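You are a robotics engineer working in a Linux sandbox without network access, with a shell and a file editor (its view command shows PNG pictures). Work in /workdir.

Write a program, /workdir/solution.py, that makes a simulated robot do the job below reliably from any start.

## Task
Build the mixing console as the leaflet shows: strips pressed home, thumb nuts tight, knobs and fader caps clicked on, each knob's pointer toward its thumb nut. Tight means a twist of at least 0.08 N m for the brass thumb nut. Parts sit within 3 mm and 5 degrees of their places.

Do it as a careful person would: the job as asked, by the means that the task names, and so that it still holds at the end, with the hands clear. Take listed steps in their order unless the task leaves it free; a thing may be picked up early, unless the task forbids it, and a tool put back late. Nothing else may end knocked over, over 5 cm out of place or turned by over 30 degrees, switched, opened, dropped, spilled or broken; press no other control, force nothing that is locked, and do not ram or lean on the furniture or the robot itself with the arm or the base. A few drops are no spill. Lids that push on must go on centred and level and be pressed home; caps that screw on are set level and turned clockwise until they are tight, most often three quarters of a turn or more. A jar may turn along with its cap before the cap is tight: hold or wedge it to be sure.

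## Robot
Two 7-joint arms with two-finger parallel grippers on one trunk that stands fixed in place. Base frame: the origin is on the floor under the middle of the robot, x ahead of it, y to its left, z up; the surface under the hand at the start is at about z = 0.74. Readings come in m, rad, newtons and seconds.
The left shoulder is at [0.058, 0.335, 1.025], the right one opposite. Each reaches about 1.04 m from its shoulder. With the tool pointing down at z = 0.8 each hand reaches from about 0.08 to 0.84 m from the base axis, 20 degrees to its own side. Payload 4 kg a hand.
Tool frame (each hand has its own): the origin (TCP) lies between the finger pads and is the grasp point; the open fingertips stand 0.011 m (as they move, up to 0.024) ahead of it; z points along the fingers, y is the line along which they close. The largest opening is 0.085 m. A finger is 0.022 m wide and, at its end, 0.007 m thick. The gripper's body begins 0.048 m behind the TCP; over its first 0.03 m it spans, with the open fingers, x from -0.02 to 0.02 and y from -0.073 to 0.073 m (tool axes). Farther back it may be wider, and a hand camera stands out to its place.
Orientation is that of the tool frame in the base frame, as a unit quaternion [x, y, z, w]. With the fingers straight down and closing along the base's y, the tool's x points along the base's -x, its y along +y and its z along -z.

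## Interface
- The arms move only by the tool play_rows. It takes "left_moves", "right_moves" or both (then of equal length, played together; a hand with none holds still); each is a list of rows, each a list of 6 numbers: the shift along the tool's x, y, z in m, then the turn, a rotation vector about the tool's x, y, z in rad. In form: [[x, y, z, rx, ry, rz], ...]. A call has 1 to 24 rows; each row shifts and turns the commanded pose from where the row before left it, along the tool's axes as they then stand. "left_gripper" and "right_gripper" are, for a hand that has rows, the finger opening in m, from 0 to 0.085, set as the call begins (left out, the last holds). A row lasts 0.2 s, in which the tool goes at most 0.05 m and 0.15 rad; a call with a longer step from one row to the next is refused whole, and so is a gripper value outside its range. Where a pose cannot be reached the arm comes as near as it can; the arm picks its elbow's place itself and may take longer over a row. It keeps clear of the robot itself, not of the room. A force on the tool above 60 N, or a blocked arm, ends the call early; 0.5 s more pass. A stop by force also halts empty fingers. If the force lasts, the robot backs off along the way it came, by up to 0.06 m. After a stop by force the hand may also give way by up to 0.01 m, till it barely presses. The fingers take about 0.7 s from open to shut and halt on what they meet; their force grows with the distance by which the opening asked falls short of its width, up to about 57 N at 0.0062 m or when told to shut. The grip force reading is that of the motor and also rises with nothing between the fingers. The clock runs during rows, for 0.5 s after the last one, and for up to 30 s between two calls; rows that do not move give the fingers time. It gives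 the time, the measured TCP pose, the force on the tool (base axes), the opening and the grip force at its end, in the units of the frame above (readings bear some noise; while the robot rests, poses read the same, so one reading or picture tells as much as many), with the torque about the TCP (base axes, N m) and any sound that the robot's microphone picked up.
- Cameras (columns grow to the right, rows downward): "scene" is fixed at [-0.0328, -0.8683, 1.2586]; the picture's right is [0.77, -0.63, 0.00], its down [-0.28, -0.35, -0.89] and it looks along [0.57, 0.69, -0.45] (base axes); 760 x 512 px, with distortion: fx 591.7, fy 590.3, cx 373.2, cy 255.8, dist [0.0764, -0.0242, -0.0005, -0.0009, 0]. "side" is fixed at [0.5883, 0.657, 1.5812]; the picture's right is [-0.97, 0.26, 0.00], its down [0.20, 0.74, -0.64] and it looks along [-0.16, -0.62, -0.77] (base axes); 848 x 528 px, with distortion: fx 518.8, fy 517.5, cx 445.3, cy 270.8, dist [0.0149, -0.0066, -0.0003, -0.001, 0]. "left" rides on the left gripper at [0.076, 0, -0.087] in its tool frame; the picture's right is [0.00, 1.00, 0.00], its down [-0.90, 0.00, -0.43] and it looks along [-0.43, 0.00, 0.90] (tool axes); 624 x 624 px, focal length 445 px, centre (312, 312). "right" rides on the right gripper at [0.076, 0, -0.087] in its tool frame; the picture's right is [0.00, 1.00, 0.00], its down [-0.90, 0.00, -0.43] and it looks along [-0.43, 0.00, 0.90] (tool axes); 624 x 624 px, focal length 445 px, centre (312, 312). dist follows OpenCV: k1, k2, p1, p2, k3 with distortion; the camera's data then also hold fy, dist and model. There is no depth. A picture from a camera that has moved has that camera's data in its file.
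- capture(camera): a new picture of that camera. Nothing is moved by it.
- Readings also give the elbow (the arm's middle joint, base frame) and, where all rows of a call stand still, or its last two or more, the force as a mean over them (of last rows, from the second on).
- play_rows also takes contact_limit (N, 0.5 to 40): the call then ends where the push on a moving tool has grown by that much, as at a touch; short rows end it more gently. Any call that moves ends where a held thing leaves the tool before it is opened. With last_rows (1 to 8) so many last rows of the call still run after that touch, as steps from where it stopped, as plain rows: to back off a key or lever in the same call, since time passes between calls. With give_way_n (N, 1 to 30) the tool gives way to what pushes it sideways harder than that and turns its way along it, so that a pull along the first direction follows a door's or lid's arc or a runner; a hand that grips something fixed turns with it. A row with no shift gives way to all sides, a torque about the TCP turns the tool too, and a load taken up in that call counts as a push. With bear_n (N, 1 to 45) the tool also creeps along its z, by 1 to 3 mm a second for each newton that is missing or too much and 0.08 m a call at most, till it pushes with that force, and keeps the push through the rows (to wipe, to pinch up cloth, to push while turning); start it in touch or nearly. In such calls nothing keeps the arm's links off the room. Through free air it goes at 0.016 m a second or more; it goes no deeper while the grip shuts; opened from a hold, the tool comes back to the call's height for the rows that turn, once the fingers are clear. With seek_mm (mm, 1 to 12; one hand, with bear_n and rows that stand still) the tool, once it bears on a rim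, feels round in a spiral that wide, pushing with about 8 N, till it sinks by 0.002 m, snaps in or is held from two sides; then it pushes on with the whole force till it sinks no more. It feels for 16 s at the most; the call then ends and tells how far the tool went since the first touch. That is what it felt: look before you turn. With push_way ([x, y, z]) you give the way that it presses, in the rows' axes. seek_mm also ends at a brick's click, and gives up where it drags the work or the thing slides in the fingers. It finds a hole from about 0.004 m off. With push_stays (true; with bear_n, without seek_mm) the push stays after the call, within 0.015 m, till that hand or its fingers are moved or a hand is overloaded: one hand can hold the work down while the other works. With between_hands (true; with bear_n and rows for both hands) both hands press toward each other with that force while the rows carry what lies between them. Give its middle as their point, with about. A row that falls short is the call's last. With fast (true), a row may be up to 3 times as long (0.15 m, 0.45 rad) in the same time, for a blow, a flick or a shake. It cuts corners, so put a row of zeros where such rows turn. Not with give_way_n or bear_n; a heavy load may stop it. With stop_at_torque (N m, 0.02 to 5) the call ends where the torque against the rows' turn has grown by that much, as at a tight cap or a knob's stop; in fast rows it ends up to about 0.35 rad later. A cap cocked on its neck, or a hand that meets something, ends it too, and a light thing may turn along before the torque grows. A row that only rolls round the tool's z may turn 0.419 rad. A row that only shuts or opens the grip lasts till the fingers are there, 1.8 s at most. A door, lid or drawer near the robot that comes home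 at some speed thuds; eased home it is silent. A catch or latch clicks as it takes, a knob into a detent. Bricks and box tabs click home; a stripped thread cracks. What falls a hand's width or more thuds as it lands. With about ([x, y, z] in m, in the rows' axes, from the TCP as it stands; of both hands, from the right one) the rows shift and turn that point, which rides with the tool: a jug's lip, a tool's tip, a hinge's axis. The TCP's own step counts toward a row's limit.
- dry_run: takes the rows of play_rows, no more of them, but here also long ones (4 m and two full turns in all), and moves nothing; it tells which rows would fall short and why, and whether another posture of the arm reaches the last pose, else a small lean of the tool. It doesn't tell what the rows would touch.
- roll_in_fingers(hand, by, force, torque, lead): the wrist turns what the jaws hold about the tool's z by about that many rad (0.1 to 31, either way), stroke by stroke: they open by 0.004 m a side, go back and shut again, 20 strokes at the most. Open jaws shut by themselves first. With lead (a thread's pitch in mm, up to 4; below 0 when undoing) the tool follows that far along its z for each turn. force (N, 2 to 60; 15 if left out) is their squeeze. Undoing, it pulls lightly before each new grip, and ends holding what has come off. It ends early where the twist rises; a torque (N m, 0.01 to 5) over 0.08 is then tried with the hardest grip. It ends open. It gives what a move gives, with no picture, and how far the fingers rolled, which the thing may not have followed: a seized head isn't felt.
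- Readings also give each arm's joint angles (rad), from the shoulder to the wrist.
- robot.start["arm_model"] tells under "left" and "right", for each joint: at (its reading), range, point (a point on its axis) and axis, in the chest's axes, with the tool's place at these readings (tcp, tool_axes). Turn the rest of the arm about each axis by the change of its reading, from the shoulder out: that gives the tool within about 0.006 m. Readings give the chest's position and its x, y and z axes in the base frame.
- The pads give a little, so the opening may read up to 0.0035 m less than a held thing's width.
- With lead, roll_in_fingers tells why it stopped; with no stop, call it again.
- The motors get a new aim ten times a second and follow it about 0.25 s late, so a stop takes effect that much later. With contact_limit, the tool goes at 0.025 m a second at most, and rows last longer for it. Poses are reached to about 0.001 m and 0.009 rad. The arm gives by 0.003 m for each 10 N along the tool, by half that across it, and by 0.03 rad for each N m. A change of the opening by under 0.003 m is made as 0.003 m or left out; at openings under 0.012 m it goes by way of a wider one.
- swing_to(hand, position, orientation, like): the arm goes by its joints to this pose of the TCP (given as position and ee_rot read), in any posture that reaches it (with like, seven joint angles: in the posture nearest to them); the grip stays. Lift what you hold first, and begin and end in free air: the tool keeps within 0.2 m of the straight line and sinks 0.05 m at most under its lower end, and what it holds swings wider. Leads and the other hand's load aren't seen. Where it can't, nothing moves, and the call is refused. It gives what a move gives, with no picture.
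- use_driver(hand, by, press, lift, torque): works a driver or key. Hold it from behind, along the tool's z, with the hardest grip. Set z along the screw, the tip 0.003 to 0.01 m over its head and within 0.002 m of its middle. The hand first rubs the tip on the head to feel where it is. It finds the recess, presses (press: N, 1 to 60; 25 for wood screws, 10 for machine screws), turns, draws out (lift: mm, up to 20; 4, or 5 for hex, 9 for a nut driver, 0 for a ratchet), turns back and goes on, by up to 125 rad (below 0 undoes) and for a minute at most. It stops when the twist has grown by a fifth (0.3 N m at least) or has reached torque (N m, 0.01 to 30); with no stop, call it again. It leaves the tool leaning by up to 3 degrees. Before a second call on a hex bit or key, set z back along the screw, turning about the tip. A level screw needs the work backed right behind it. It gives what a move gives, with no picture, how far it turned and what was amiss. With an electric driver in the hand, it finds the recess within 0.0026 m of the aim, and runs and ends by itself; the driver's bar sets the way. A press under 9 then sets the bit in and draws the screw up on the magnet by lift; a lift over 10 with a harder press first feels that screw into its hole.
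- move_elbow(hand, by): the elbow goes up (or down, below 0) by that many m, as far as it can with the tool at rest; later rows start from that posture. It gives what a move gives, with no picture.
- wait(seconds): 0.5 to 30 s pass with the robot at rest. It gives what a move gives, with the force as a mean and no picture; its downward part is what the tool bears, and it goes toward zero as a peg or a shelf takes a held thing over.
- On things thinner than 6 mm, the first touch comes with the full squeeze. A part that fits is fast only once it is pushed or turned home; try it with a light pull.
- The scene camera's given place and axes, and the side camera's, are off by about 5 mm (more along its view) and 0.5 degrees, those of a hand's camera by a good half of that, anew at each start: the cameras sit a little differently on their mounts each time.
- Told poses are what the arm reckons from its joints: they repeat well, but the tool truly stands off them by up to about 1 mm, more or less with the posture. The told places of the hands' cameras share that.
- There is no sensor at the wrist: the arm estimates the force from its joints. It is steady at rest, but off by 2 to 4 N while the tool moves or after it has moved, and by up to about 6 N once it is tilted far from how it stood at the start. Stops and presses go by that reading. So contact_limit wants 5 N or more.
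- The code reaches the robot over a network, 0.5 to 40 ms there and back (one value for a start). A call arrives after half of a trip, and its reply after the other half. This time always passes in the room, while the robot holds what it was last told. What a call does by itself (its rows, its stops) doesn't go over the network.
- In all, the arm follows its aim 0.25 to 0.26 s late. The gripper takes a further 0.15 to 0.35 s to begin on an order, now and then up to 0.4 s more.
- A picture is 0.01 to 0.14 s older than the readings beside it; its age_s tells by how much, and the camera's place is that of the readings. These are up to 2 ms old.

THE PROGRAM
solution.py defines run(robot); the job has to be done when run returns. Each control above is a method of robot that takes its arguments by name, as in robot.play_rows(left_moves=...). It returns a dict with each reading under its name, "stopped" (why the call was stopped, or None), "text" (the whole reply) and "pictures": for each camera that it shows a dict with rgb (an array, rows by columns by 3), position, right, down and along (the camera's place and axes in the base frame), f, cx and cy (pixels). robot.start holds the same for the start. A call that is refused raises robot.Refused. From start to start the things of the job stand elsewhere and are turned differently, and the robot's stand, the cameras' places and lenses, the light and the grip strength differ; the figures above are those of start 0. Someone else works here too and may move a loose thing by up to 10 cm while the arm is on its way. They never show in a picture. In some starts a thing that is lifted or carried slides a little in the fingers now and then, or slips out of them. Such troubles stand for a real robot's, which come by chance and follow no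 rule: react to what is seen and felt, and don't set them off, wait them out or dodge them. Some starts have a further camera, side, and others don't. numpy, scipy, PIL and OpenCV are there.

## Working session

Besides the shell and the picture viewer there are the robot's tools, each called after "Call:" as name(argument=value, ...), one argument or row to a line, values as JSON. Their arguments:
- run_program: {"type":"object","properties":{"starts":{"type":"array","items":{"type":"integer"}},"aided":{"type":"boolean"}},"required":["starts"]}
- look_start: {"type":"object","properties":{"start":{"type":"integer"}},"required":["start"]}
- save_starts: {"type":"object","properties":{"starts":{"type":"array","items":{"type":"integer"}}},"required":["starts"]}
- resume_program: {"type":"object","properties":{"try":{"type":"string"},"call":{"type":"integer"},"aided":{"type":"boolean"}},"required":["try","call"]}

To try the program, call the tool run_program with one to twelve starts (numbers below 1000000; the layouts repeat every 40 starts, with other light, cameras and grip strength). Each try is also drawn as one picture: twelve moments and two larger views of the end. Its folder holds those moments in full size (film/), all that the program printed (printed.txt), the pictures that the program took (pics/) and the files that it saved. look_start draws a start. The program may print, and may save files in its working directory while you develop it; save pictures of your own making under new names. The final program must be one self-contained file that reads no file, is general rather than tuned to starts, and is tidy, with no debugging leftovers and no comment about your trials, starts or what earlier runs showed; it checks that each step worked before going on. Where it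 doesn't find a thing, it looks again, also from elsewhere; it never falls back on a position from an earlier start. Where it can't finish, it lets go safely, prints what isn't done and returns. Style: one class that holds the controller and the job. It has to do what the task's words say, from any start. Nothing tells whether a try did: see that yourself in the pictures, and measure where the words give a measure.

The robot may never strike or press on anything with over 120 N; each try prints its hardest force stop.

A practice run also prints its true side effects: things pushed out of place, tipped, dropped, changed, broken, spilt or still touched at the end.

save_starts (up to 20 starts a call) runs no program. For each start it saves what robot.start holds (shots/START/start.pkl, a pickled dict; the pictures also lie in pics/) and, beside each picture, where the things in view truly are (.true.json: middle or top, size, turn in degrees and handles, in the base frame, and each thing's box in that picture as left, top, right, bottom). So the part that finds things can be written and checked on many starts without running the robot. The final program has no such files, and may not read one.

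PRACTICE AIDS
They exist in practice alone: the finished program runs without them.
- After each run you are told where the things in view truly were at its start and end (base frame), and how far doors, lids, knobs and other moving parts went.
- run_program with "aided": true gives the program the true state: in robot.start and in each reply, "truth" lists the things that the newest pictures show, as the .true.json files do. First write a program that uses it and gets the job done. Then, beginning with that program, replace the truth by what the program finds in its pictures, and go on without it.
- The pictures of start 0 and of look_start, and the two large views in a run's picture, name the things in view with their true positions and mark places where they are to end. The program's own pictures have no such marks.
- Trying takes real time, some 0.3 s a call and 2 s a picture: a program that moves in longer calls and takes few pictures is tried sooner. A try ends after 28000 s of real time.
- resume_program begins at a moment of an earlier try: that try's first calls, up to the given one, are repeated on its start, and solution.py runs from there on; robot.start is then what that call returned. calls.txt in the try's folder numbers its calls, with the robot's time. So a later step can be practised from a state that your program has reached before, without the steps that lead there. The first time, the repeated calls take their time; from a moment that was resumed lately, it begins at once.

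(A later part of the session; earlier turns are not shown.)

View /workdir/dev/m.png

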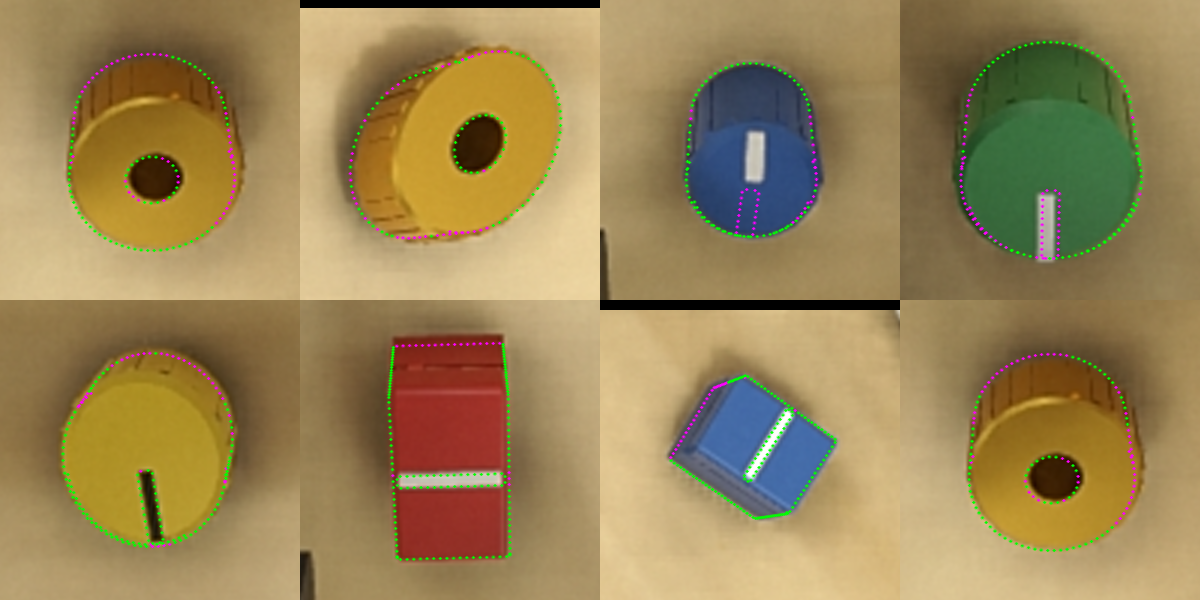

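```bash
cd /workdir; ls; ls src dev runs; cat src/a_shapes.py
```

```text
dev
pics
runs
shots
solution.py
src
start0
dev:
ba.py
base.py
cal0.pkl
colstat.py
crops.py
dims.py
exp_phys.py
exp_phys2.py
exp_phys3.py
exp_survey.py
layouts.py
m.png
m1.py
m2.png
m2.py
m3.py
m4.py
meas.py
mont.py
reach.py
sheet0.png
sheet1.png
sheet2.png
sheet3.png
show.sh
t1.py
t2.py
t3.py
vt.py

runs:
002_start1
004_start0
005_start0
006_start0
007_start0
008_start0
008_start1
008_start10
008_start11
008_start2
008_start3
008_start4
008_start5
008_start6
008_start7
008_start8
008_start9
009_start0
010_start0
011_start0
012_start0

src:
a_shapes.py
b_vision.py
"""Builds the mixing console: strips, thumb nuts, large knobs, small knobs, fader caps.

Every thing is a small set of boxes and cylinders.  These shapes serve to find the things in
the hand cameras' pictures, to measure their poses from their edges, and to keep the hands clear.
"""
from functools import lru_cache
from itertools import combinations, product
from types import SimpleNamespace

import cv2
import numpy as np
from scipy.spatial.transform import Rotation

MM = 0.001
TABLE_Z = 0.74
UP = np.array([0.0, 0.0, 1.0])
HANDS = ("left", "right")

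TABLE, RED, YELLOW, GREEN, BLUE, GREY, WOOD, DARK, BLACK, WHITE, BRASS, STEEL, MIRROR, HAND = range(14)
COLOURS = {RED: "red", YELLOW: "yellow", GREEN: "green", BLUE: "blue"}
# Brightness, red/green and blue/green of each paint, as logarithms relative to the table top.
TONES = np.array([
    [0.0, 0.0, 0.0], [-0.7, 0.9, 0.15], [-0.2, 0.0, -0.7], [-0.7, -0.68, -0.17], [-0.7, -0.5, 0.7],
    [-0.1, -0.12, 0.27], [-0.7, 0.2, 0.05], [-1.0, -0.12, 0.27], [-1.7, -0.1, 0.25],
    [0.1, -0.12, 0.25], [-0.3, 0.15, -0.75], [-0.3, -0.1, 0.22], [-0.4, -0.05, 0.1], [-1.7, -0.1, 0.25]])

# The console's frame: x across the bays, y toward the studs.  A strip's frame has the same axes.
BAY_X = {RED: -90.0, YELLOW: -48.0, GREEN: -6.0, BLUE: 36.0}
STRIP_Y, STRIP_Z, TAB_Y = 9.25, 10.0, -23.0
PLATE_TOP = 43.2
STEPS = ("strip", "nut", "large knob", "small knob", "cap")
# Per small part: its place along the strip, the height of its underside there, its width, its height.
PARTS = {
    "nut": SimpleNamespace(y=76.0, z=43.3, width=20.0, height=15.0),
    "large knob": SimpleNamespace(y=41.2, z=45.0, width=21.6, height=18.0),
    "small knob": SimpleNamespace(y=9.0, z=45.0, width=15.6, height=18.0),
    "cap": SimpleNamespace(y=-67.0, z=44.5, width=14.0, height=16.0),
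}
LEAFLET_LEAN = 0.44


def rotation(vector):
    return cv2.Rodrigues(np.array(vector, float))[0]


def rotation_vector(matrix):
    return Rotation.from_matrix(matrix).as_rotvec()


def yawed(angle):
    return rotation(UP * angle)


def unit(vector):
    return vector / np.maximum(np.linalg.norm(vector, axis=-1, keepdims=True), 1e-12)


def wrapped(angle):
    return (angle + np.pi) % (2 * np.pi) - np.pi


def pose(axes=np.eye(3), origin=(0.0, 0.0, 0.0)):
    matrix = np.eye(4)
    matrix[:3, :3], matrix[:3, 3] = axes, origin
    return matrix


def shifted(frame, shift):
    return pose(frame[:3, :3], frame[:3, 3] + shift)


def inverse(frame):
    return pose(frame[:3, :3].T, -frame[:3, :3].T @ frame[:3, 3])


def apply(frame, points):
    return points @ frame[:3, :3].T + frame[:3, 3]


def box(x, y, z, paint, is_round=False):
    """A solid from its ranges in mm: centre, half sizes, whether it is round about z, paint."""
    ranges = np.array([x, y, z], float) * MM
    return [*ranges.mean(1), *np.ptp(ranges, axis=1) / 2, is_round, paint]


def around(middle, size):
    return middle - size / 2, middle + size / 2


def disc(x, y, diameter, z, paint):
    return box(around(x, diameter), around(y, diameter), z, paint, True)


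def console_solids():
    solids = [box((-112, 112), (-101, 101.7), (0, 49.9), DARK), box((58.1, 112), (-81.1, 99.7), (50, 53), GREY),
              box((-126, -112), (-104, 104.5), (0, 57), WOOD), box((112, 126), (-104, 104.5), (0, 57), WOOD)]
    for y in (40.3, 76.4):
        solids += [box((62, 108), around(y, 29.8), (53, 55.1), BLACK), box((64.7, 105.2), around(y, 24.4), (55.1, 55.3), WHITE)]
    for colour, x in BAY_X.items():
        solids += [box(around(x, 35.1), (-71.75, 59.75), (49.9, 50), BLACK),
                   box(around(x, 36.3), (-98.9, -84.55), (50, 50.5), colour),
                   disc(x, STRIP_Y + PARTS["nut"].y, 5.8, (50, 63), STEEL)]
    return solids


def strip_solids(colour):
    solids = [box(around(0, 33), (-79.4, 48.6), (0, 40.4), MIRROR),
              box(around(0, 41.1), (-90, 90), (40.4, PLATE_TOP), GREY),
              box((-20.65, -15.45), (-90.15, 60.2), (PLATE_TOP, PLATE_TOP + 0.2), colour),
              box((15.45, 20.65), (-90.15, 60.2), (PLATE_TOP, PLATE_TOP + 0.2), colour),
              box(around(0, 6.4), around(TAB_Y, 23), (PLATE_TOP, 64.7), colour),
              box(around(0, 2.3), (-85, -41), (PLATE_TOP, PLATE_TOP + 0.2), BLACK),
              box(around(0, 7.8), around(PARTS["cap"].y, 13.9), (PLATE_TOP, 44.6), BLACK),
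              box(around(0, 3), around(PARTS["cap"].y, 8), (44.6, 53), MIRROR)]
    return solids + [disc(0, PARTS[kind].y, 6, (PLATE_TOP, 55), MIRROR) for kind in ("large knob", "small knob")]


def part_solids(kind, colour):
    width, top = PARTS[kind].width, PARTS[kind].height
    if kind == "nut":
        return [disc(0, 0, width, (0, top), BRASS), disc(0, 0, 6.4, (-0.05, top + 0.05), BLACK)]
    mark = BLACK if colour == YELLOW else WHITE
    if kind == "cap":
        return [box(around(0, width), around(0, 22), (0, top), colour),
                box(around(0, width - 1), around(0, 1.6), (top, top + 0.2), mark)]
    return [disc(0, 0, width, (0, top - 1), colour), disc(0, 0, width - 1.2, (top - 1, top), colour),
            box(around(0, 2), (0.5, width / 2 - 0.8), (top, top + 0.3), mark)]


def leaflet_solids():
    return [box((-200, 200), (0, 3), (0, 270), WHITE)]


def tip_reach(opening):
    """How far the fingertips stand ahead of the tool's origin."""
    return (np.sqrt(57.15 ** 2 - (opening / MM / 2 - 5.8) ** 2) - 32.8) * MM


def hand_solids(opening):
    tip, inner = tip_reach(opening) / MM, opening / MM / 2
    solids = [box((-20, 20), around(0, max(132, 2 * inner + 62)), (-78, -48), HAND),
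              disc(0, 0, 92, (-150, -68), HAND), disc(0, 0, 100, (-310, -150), HAND),
              disc(0, 0, 160, (-235, -165), HAND)]
    for low, high, thick, half in ((0, 6, 8.5, 11), (6, 20, 12.5, 11), (20, 37, 17, 13.5),
                                   (37, 48, 31, 13.5), (48, tip + 48, 33, 19.5)):
        solids += [box((-half, half), (side * inner, side * (inner + thick)), (tip - high, tip - low), HAND)
                   for side in (-1, 1)]
    return solids


def outline_samples(solids, spacing):
    """Points on the solids' rims and edges, with the edges' directions."""
    points, tangents = [], []
    for solid in solids:
        centre, half = solid[:3], solid[3:6]
        levels = (-1, 1) if half[2] > 0.75 * MM else (1,)
        if solid[6]:
            angles = np.linspace(0, 2 * np.pi, max(12, int(2 * np.pi * half[0] / spacing)), endpoint=False)
            cos, sin, one = np.cos(angles), np.sin(angles), np.ones_like(angles)
            points += [centre + half * np.c_[cos, sin, level * one] for level in levels]
            tangents += [np.c_[-sin, cos, 0 * one]] * len(levels)
            continue
        for axis in range(3 if len(levels) == 2 else 2):
            count = max(1, int(2 * half[axis] / spacing))
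            run = np.outer((np.arange(count) + 0.5) * 2 / count - 1, np.eye(3)[axis])
            for signs in product((-1, 1), (-1, 1) if axis == 2 else levels):
                points.append(centre + half * (run + np.insert(signs, axis, 0)))
                tangents.append(np.tile(np.eye(3)[axis], (count, 1)))
    return np.vstack(points), np.vstack(tangents)


def surface_samples(solids):
    """Points all over the solids' surfaces, closer together on thin solids."""
    points = []
    for solid in solids:
        half = solid[3:6]
        spacing = np.clip(np.sort(half)[1] * 0.6, 5 * MM, 18 * MM)
        grid = np.array(list(product(*(np.linspace(-1, 1, int(np.ceil(2 * h / spacing)) + 1) for h in half))))
        grid = grid[np.abs(grid).max(1) > 0.999]
        if solid[6]:
            grid[:, :2] = unit(grid[:, :2]) * np.abs(grid[:, :2]).max(1, keepdims=True)
        points.append(solid[:3] + half * grid)
    return np.vstack(points)


@lru_cache(maxsize=None)
def shape(kind, variant=None):
    """The shape of a kind of thing; the variant is its colour, or a hand's opening."""
    builders = {"console": console_solids, "leaflet": leaflet_solids,
                "strip": lambda: strip_solids(variant), "hand": lambda: hand_solids(variant)}
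    solids = np.array(builders[kind]() if kind in builders else part_solids(kind, variant), float)
    low, high = (solids[:, :3] - solids[:, 3:6]).min(0), (solids[:, :3] + solids[:, 3:6]).max(0)
    edges, tangents = outline_samples(solids, np.clip(np.max(high - low) / 65, 0.8 * MM, 5 * MM))
    return SimpleNamespace(solids=solids, centre=(low + high) / 2, half=(high - low) / 2, edges=edges,
                           tangents=tangents, corners=np.array(list(product(*zip(low, high)))),
                           surface=surface_samples(solids[solids[:, 5] > 0.75 * MM]))


def make_thing(kind, colour, frame):
    return SimpleNamespace(kind=kind, colour=colour, frame=frame, shape=shape(kind, colour))


def moved(thing, frame):
    return SimpleNamespace(**{**vars(thing), "frame": frame})


def middle(thing):
    return apply(thing.frame, thing.shape.centre)


def resting(kind, colour, axes, place, level=TABLE_Z):
    """A thing with these axes that rests on a level surface with its middle over the place."""
    form = shape(kind, colour)
    origin = np.r_[place[:2] - axes[:2] @ form.centre, level - np.min(form.surface @ axes[2])]
    return make_thing(kind, colour, pose(axes, origin))


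def ray_lengths(origin, rays, centres, halves, rounds):
    """How far each ray goes until it enters each solid; infinite where it misses."""
    offset = origin - centres
    slope = 1 / np.where(np.abs(rays) < 1e-9, 1e-9, rays)[:, None]
    mid, span = -offset * slope, halves * np.abs(slope)
    enter, leave = (mid - span).max(2), (mid + span).min(2)
    if np.any(rounds):
        flat, off = rays[:, :2], offset[rounds, :2]
        square = np.maximum((flat ** 2).sum(1, keepdims=True), 1e-12)
        closest = -(flat @ off.T) / square
        chord = closest ** 2 - ((off ** 2).sum(1) - halves[rounds, 0] ** 2) / square
        root = np.sqrt(np.abs(chord)) * np.sign(chord)
        enter[:, rounds] = np.maximum(enter[:, rounds], closest - root)
        leave[:, rounds] = np.minimum(leave[:, rounds], closest + root)
    return np.where((enter <= leave) & (enter > 0), enter, np.inf)


def cast(eye, rays, things):
    """For each ray: its length to the first hit, the paint there, and which thing it is (-1: table)."""
    length = np.where(rays[:, 2] < -1e-3, (TABLE_Z - 0.5 * MM - eye[2]) / np.minimum(rays[:, 2], -1e-3), 9.0)
    paint, owner = np.full(len(rays), TABLE), np.full(len(rays), -1)
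    for index, thing in enumerate(things):
        form, axes = thing.shape, thing.frame[:3, :3]
        origin, local = (eye - thing.frame[:3, 3]) @ axes, rays @ axes
        toward = form.centre - origin
        near = np.flatnonzero(toward @ toward - np.maximum(local @ toward, 0) ** 2 <= form.half @ form.half)
        if len(near):
            solids = form.solids
            lengths = ray_lengths(origin, local[near], solids[:, :3], solids[:, 3:6], solids[:, 6] > 0)
            first, shortest = lengths.argmin(1), lengths.min(1)
            closer = shortest < length[near]
            hit = near[closer]
            length[hit], paint[hit], owner[hit] = shortest[closer], solids[first[closer], 7], index
    return length, paint, owner


def distance_to(points, things, limit=0.03):
    """The least distance of any of the points from the things, or the limit if that is less."""
    least = limit
    for thing in things:
        form = thing.shape
        local = (points - thing.frame[:3, 3]) @ thing.frame[:3, :3]
        local = local[(np.abs(local - form.centre) < form.half + max(least, 0)).all(1)]
        if len(local):
            solids = form.solids
            offset = np.abs(local[:, None] - solids[:, :3])
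            rounds = solids[:, 6] > 0
            offset[:, rounds, 0], offset[:, rounds, 1] = np.hypot(offset[:, rounds, 0], offset[:, rounds, 1]), 0
            gap = offset - solids[:, 3:6]
            least = min(least, np.min(np.linalg.norm(np.maximum(gap, 0), axis=2) + np.minimum(gap.max(2), 0)))
    return least
```

```bash
cd /workdir; cat src/b_vision.py; cat dev/vt.py; cat dev/base.py
```

```text
# Seeing

# Typical tones (red/green, blue/green) of each kind of pixel, in light, sheen and shade.
SWATCHES = ((TABLE, 0.0, 0.0), (TABLE, 0.08, -0.14), (GREY, -0.12, 0.27), (WOOD, 0.22, 0.07),
            (RED, 0.9, 0.13), (RED, 0.52, 0.17), (YELLOW, 0.0, -0.55), (YELLOW, 0.15, -0.7),
            (GREEN, -0.6, -0.12), (GREEN, -0.42, 0.03), (BLUE, -0.5, 0.7), (BLUE, -0.36, 0.55))


def tones_of(rgb):
    logs = np.log(rgb + 10.0)
    return np.stack([logs.mean(-1), logs[..., 0] - logs[..., 1], logs[..., 2] - logs[..., 1]], -1)


def told_camera(picture):
    left, _, right = np.linalg.svd(np.array([picture["right"], picture["down"], picture["along"]]).T)
    return pose(left @ right, picture["position"])


def table_tone(pictures):
    """The table top's tone in one camera: that of most of the bright, warm pixels in its middle."""
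    tones = np.vstack([tones_of(p["rgb"][150:375:3, ::3].astype(np.float32)).reshape(-1, 3) for p in pictures])
    tones = tones[(tones[:, 2] < -0.15) & (tones[:, 0] > np.median(tones[:, 0]) - 0.15)]
    return np.median(tones, axis=0)


def make_view(picture, mount, tone, hand):
    """A picture with its camera's pose, each pixel's tone and sort, and the hand that shows in it."""
    rgb = picture["rgb"].astype(np.float32)
    smooth = tones_of(cv2.GaussianBlur(rgb, (0, 0), 0.7)) - tone
    swatches = np.array(SWATCHES)
    nearest = ((smooth[..., None, 1:] - swatches[:, 1:]) ** 2).sum(-1).argmin(-1)
    sorts = swatches[nearest, 0].astype(np.uint8)
    sorts[np.isin(sorts, (TABLE, GREY)) & (smooth[..., 0] < -0.75)] = DARK
    return SimpleNamespace(rgb=rgb, tones=smooth, sorts=sorts, frame=told_camera(picture) @ mount, hand=hand,
                           focal=picture["f"], centre=np.array([picture["cx"], picture["cy"]]) - 0.5,
                           size=np.array(rgb.shape[1::-1]))


def project(view, points):
    local = (points - view.frame[:3, 3]) @ view.frame[:3, :3]
    return local[..., :2] / np.maximum(local[..., 2:], 1e-3) * view.focal + view.centre


def rays_through(view, pixels):
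    flat = (pixels - view.centre) / view.focal
    return unit(np.concatenate([flat, np.ones_like(flat[..., :1])], -1)) @ view.frame[:3, :3].T


def on_level(view, pixels, height):
    rays, eye = rays_through(view, pixels), view.frame[:3, 3]
    return eye + rays * (height - eye[2]) / np.minimum(rays[..., 2:], -1e-3)


def inside(view, pixels, margin=0):
    return ((pixels >= margin) & (pixels <= view.size - 1 - margin)).all(-1)


def sample(image, pixels):
    pixels = pixels.astype(np.float32)
    return cv2.remap(image, pixels[..., 0], pixels[..., 1], cv2.INTER_LINEAR, borderMode=cv2.BORDER_REPLICATE)


def visible_share(view, thing, others):
    """The share of a thing that is in the picture and not behind other things or the fingers."""
    eye, points = view.frame[:3, 3], apply(thing.frame, thing.shape.surface[::3])
    length = cast(eye, unit(points - eye), [view.hand, *others])[0]
    return np.mean(inside(view, project(view, points), 2) & (length > np.linalg.norm(points - eye, axis=1) - 2 * MM))


def contour(thing, eye):
    """A thing's edge points and their directions, with the sides of its cylinders as the eye sees them."""
    form, local_eye = thing.shape, apply(inverse(thing.frame), eye)
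    points, tangents = [form.edges], [form.tangents]
    for solid in form.solids[(form.solids[:, 6] > 0) & (form.solids[:, 5] > 3 * MM)]:
        toward = local_eye[:2] - solid[:2]
        spread = np.arccos(min(1.0, solid[3] / np.linalg.norm(toward)))
        run = np.outer(np.linspace(-0.8, 0.8, 8) * solid[5], UP)
        for angle in np.arctan2(toward[1], toward[0]) + np.array([-spread, spread]):
            points.append(solid[:3] + solid[3] * np.array([np.cos(angle), np.sin(angle), 0]) + run)
            tangents.append(np.tile(UP, (len(run), 1)))
    return apply(thing.frame, np.vstack(points)), np.vstack(tangents) @ thing.frame[:3, :3].T


def find_edges(view, thing, others, reach):
    """Looks across each visible edge of a thing for the change of paint that belongs there."""
    eye = view.frame[:3, 3]
    points, tangents = contour(thing, eye)
    pixels = project(view, points)
    along = unit(project(view, points + 0.1 * MM * tangents) - pixels)
    keep = inside(view, pixels, reach + 3)
    points, pixels, along = points[keep], pixels[keep], along[keep]
    across = along[:, ::-1] * [1, -1]
    scene = [thing, view.hand, *others]
    probes = pixels + np.array([0.0, -1.0, 1.0, -4.0, 4.0])[:, None, None] * across
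    length, paint, _ = (a.reshape(5, -1) for a in cast(eye, rays_through(view, probes.reshape(-1, 2)), scene))
    expected = (TONES[paint[2]] - TONES[paint[1]]) * [0.4, 1, 1]
    keep = ((length[0] > np.linalg.norm(points - eye, axis=1) - 0.7 * MM) & (paint != HAND).all(0)
            & ~np.isin(paint[1:3], (WOOD, MIRROR)).any(0) & (np.linalg.norm(expected, axis=1) > 0.19))
    points, pixels, along, across, expected = (a[keep] for a in (points, pixels, along, across, expected))
    if len(points) == 0:
        return SimpleNamespace(points=points, across=across, found=pixels, good=keep[keep])
    steps = np.arange(-reach - 1, reach + 1.01, 0.5)
    line = pixels[:, None] + steps[:, None] * across[:, None]
    rgb = sum(sample(view.rgb, line + side * along[:, None]) for side in (-1, 0, 1)) / 3
    tones = tones_of(rgb) * [0.4, 1, 1]
    change = tones[:, 4:] - tones[:, :-4]
    wanted = np.einsum("nsk,nk->ns", change, unit(expected))
    agreement = np.clip(wanted / (np.linalg.norm(change, axis=2) + 0.02), 0, 1)
    sharpness = np.linalg.norm(rgb[:, 3:-1] - rgb[:, 1:-3], axis=2)
    steps, rows = steps[2:-2], np.arange(len(points))
    response = np.sqrt(np.maximum(wanted, 0) * sharpness) * agreement * np.exp(-0.5 * (steps / reach) ** 2)
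    best = response.argmax(1)
    window = np.abs(steps - steps[best, None]) <= 1.5
    weight = np.maximum(sharpness - 0.5 * np.max(sharpness * window, axis=1, keepdims=True), 0) * window + 1e-9 * window
    offset = (weight * steps).sum(1) / weight.sum(1)
    good = (wanted[rows, best] > np.maximum(0.04, 0.1 * np.linalg.norm(expected, axis=1))) & (np.abs(offset) < reach - 0.4)
    return SimpleNamespace(points=points, across=across, found=pixels + offset[:, None] * across, good=good)


def fit_edges(views, thing, others, slack, reaches=(10, 5, 3), axes=np.eye(3), mount_slack=(1e-7,) * 6):
    """Moves a thing until its edges lie on those in the views.

    The slack tells how far it may be off: three shifts and three turns along the given axes.
    With mount_slack the views' common camera mount is corrected too.  The result holds the
    thing's frame, that correction, and the number and share of the edge points that agree.
    """
    start, pivot = thing.frame, middle(thing)
    stiffness = np.diag(1 / np.r_[slack, mount_slack] ** 2)
    state = np.zeros(12)

    def placed():
        turn = rotation(axes @ state[3:6])
        frame = pose(turn, pivot + axes @ state[:3] - turn @ pivot) @ start
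        mount = pose(rotation(state[9:]), state[6:9])
        return frame, mount, [moved(view, view.frame @ mount) for view in views]

    for reach in reaches:
        frame, mount, cameras = placed()
        edges = [find_edges(view, moved(thing, frame), others, reach) for view in cameras]
        anchors = [apply(inverse(frame), e.points[e.good]) for e in edges]
        for scale in (reach / 2, reach / 4, reach / 6, reach / 6):
            frame, mount, cameras = placed()
            rows, errors = [], []
            for view, edge, anchor in zip(cameras, edges, anchors):
                points, across, turn = apply(frame, anchor), edge.across[edge.good], view.frame[:3, :3]
                local = (points - view.frame[:3, 3]) @ turn
                pull = np.c_[across, -(across * local[:, :2]).sum(1) / local[:, 2]] * view.focal / local[:, 2:]
                push = pull @ turn.T
                rows.append(np.c_[push @ axes, np.cross(points - pivot, push) @ axes, -pull, -np.cross(local, pull)])
                errors.append(((edge.found[edge.good] - project(view, points)) * across).sum(1))
            rows, errors = np.vstack(rows), np.concatenate(errors)
            weighted = rows.T * (0.5 / (1 + (errors / scale) ** 2))
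            normal = weighted @ rows + stiffness
            state += np.linalg.solve(normal, weighted @ errors - stiffness @ state)
    frame, mount, _ = placed()
    count = int(np.sum(np.abs(errors) < 1.2))
    return SimpleNamespace(frame=frame, mount=mount, count=count, shift=state[:6],
                           share=count / max(1, sum(len(e.points) for e in edges)),
                           doubt=np.sqrt(np.diag(np.linalg.inv(normal)))[:6])
import sys,pickle,glob,json,time
exec(''.join(open(f'/workdir/src/{n}.py').read() for n in ('a_shapes','b_vision')))
np.set_printoptions(suppress=True,linewidth=200,precision=3)
def load(f): return pickle.load(open(f,'rb'))
def view_of(pic,tone,mount=np.eye(4),hand=None):
    if 'tcp' in pic:
        p,R=pic['tcp']; h=hand or ('left' if np.allclose(pic['reading']['left_position'],p) else 'right'); w=pic['reading'][h+'_width']
    else: p,R,w=pic['_tcp']
    return make_view(pic,mount,tone,make_thing('hand',round(max(w,0),3),pose(R,p)))
def overlay(view,things,others=(),scale=2,reach=3,crop=None):
    im=cv2.resize(view.rgb.astype(np.uint8)[:,:,::-1],None,fx=scale,fy=scale,interpolation=cv2.INTER_CUBIC)
    for t in things:
        e=find_edges(view,t,[o for o in list(things)+list(others) if o is not t],reach)
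        for p,f,g in zip(project(view,e.points),e.found,e.good):
            q=tuple(int(v) for v in np.round(((p+0.5)*scale-0.5)*16)); 
            ok=g and np.linalg.norm(p-f)<1.2
            cv2.circle(im,q,14,(0,255,0) if ok else (255,0,255),-1,cv2.LINE_AA,4)
    return im
import numpy as np, cv2, pickle, json, time
from scipy.spatial.transform import Rotation as Rot
np.set_printoptions(suppress=True,linewidth=200)
def rot(v): return cv2.Rodrigues(np.array(v,float))[0]
def rvec(R): return Rot.from_matrix(R).as_rotvec()
def down(yaw, pitch=0.0):
    R0=np.array([[-1,0,0],[0,1,0],[0,0,-1.]])
    return rot([0,0,yaw])@R0@rot([0,pitch,0])
CAM=np.array([0.076,0,-0.087]); CAMR=np.array([[0,1,0],[-0.903,0,-0.4296],[-0.4296,0,0.903]]).T
MODEL={'left': {'at': [-0.3461, 0.32812, -1.02329, 1.45142, 0.27943, 1.51739, 2.47261], 'range': [[-3.05433, 3.05433], [-2.19911, 2.19911], [-3.05433, 3.05433], [0.03491, 2.53073], [-3.05433, 3.05433], [-2.04204, 2.04204], [-3.05433, 3.05433]], 'point': [[0.06, 0.33, -0.1284], [0.0582, 0.3351, 0.0], [0.1198, 0.3641, 0.1992], [0.1799, 0.3822, 0.4001], [0.3395, 0.2484, 0.3906], [0.4225, 0.1828, 0.3849], [0.4223, 0.1827, 0.2174]], 'axis': [[0.0, 0.0, -1.0], [-0.3393, 0.9407, 0.0], [0.3032, 0.1093, 0.9466], [0.5838, 0.7639, -0.2752], [0.7839, -0.6185, -0.0538], [0.6194, 0.7851, 0.0003], [-0.0001, 0.0005, -1.0]], 'slides': [False, False, False, False, False, False, False], 'tcp': [0.4223, 0.1828, 0.0754], 'tool_axes': [[-1.0, -0.0011, 0.0001], [-0.0011, 1.0, 0.0005], [-0.0001, 0.0005, -1.0]]}, 'right': {'at': [-0.20525, 0.29845, -0.83915, 1.42803, 0.22113, 1.5118, 2.51659], 'range': [[-3.05433, 3.05433], [-2.19911, 2.19911], [-3.05433, 3.05433], [0.03491, 2.53073], [-3.05433, 3.05433], [-2.04204, 2.04204], [-3.05433, 3.05433]], 'point': [[0.06, -0.33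, -0.1284], [0.0589, -0.3353, 0.0], [0.1182, -0.3541, 0.2011], [0.1751, -0.3616, 0.4036], [0.3404, -0.2349, 0.3928], [0.426, -0.1729, 0.3866], [0.426, -0.1727, 0.2192]], 'axis': [[0.0, 0.0, 1.0], [0.2038, 0.979, 0.0], [-0.2878, 0.0599, -0.9558], [-0.5602, 0.799, 0.2188], [-0.8098, -0.5838, 0.0584], [-0.5848, 0.8112, -0.0002], [-0.0006, -0.0001, 1.0]], 'slides': [False, False, False, False, False, False, False], 'tcp': [0.4261, -0.1727, 0.0771], 'tool_axes': [[-1.0, 0.0004, -0.0006], [0.0004, 1.0, 0.0001], [0.0006, 0.0001, -1.0]]}}
class B:
    def __init__(s,robot):
        s.r=robot; s.last=robot.start; s.n=0; s.model=robot.start.get('arm_model') or MODEL
        s.chest=np.array(robot.start['chest position'])
    def fk(s,h,q):
        m=s.model[h]; R=np.eye(3); t=s.chest.copy(); ax=[];pt=[]
        for a,p,at,qi in zip(np.array(m['axis']),np.array(m['point']),m['at'],q):
            ax.append(R@a);pt.append(R@p+t)
            Rj=rot(a*(qi-at)); t=t+R@(p-Rj@p); R=R@Rj
        return R@m['tcp']+t,R@np.array(m['tool_axes']).T,np.array(ax),np.array(pt)
    def ik(s,h,p,R,q3=-0.2):
        m=s.model[h]; lim=np.array(m['range']); sg=1 if h=='left' else -1
        q=np.array([0,0.7,q3,1.4,0,1.1,0.])
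        for it in range(60):
            p1,R1,ax,pt=s.fk(h,q)
            if it==0:
                q[0]+=(np.arctan2(*(p-pt[1])[1::-1])-np.arctan2(*(p1-pt[1])[1::-1]))*ax[0,2]
                p1,R1,ax,pt=s.fk(h,q); q[6]+=np.arctan2(np.cross(R1[:,0],R[:,0])@ax[6],R1[:,0]@R[:,0]); continue
            e=np.r_[p-p1,0.3*rvec(R@R1.T)]
            if np.abs(e).max()<2e-4: return q
            J=np.vstack([np.cross(ax,p1-pt).T,0.3*ax.T]); J[:,2]=0
            d=J.T@np.linalg.solve(J@J.T+1e-4*np.eye(6),e)
            q=q+d*min(1,0.4/np.abs(d).max()); q[6]=(q[6]+np.pi)%(2*np.pi)-np.pi
            q[:6]=np.clip(q[:6],lim[:6,0]+0.02,lim[:6,1]-0.02)
        return None
    def pose(s,h):
        return np.array(s.last[h+'_position']),Rot.from_quat(s.last[h+'_ee_rot']).as_matrix()
    def call(s,name,**k):
        o=getattr(s.r,name)(**k)
        if 'left_position' in o: s.last=o
        return o
    def report(s,tag,h,p,R,o,t0):
        p1,R1=s.pose(h)
        print(tag,h,np.round(p,4),'err',np.round((p1-p)*1000,1),np.round(np.degrees(rvec(R1@R.T)),2),o['stopped'],o[h+'_joint angles'],'F',o[h+'_wrist_force'],'w',o[h+'_width'],o[h+'_grasp_force'],'t',o['time_s'],'real %.1f'%(time.time()-t0))
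    def swing(s,h,p,R):
        p=np.array(p,float); q=s.ik(h,p,R); t0=time.time()
        if q is None: print('no ik',p); return None
        try: o=s.call('swing_to',hand=h,position=p.tolist(),orientation=Rot.from_matrix(R).as_quat().tolist(),like=np.clip(q,-3.05,3.05).tolist())
        except s.r.Refused as e: print('refused',e,np.round(q,2)); return None
        s.report('swing',h,p,R,o,t0); print('    ik',np.round(q,3))
        return o
    def goto(s,h,p,R,grip=None,step=0.045,hold=0,**k):
        p0,R0=s.pose(h); p=np.array(p,float); t0=time.time()
        rv=rvec(R0.T@R)
        n=max(1,int(np.ceil(max(np.linalg.norm(p-p0)/step,np.linalg.norm(rv)/0.14))))
        rows=[];Rc=R0
        for i in range(n):
            rows.append([float(v) for v in list(Rc.T@(p-p0)/n)+list(rv/n)]); Rc=Rc@rot(rv/n)
        rows+=[[0.0]*6]*hold
        for i in range(0,len(rows),24):
            a={h+'_moves':rows[i:i+24]}
            if grip is not None: a[h+'_gripper']=grip
            o=s.call('play_rows',**a,**k)
        s.report('goto',h,p,R,o,t0)
        return o
    def still(s,h,n=1,grip=None,**k):
        a={h+'_moves':[[0.0]*6]*n}; t0=time.time(); p,R=s.pose(h)
        if grip is not None: a[h+'_gripper']=grip
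        o=s.call('play_rows',**a,**k); s.report('still',h,p,R,o,t0); return o
    def look(s,h,target,dist,yaw,tilt=0.444,name=None):
        R=down(yaw,0.444-tilt)
        along=R@CAMR[:,2]
        p=np.array(target)-along*dist-R@CAM
        if s.swing(h,p,R) is None: return None
        return s.snap(h,name)
    def snap(s,h,name=None):
        t0=time.time()
        o=s.r.capture(camera=h)
        pic=o['pictures'][h]
        if name:
            cv2.imwrite(name+'.png',pic['rgb'][:,:,::-1]); pickle.dump(dict(pic,truth=o.get('truth'),tcp=s.pose(h) if h in('left','right') else None,reading={k:v for k,v in s.last.items() if k not in('pictures','truth')}),open(name+'.pkl','wb'))
        return o

def extra(o,h='right'):
    print('   >>',[l[:150] for l in o['text'].split('\n') if not l.startswith(('left','right','chest','time_s'))], o[h+'_position'],o[h+'_moment'],o[h+'_joint angles'][6],o['time_s'])
def axes(yaw):
    a=np.radians(yaw); return np.array([np.cos(a),np.sin(a),0]),np.array([-np.sin(a),np.cos(a),0])
Z=np.array([0,0,1.])
```

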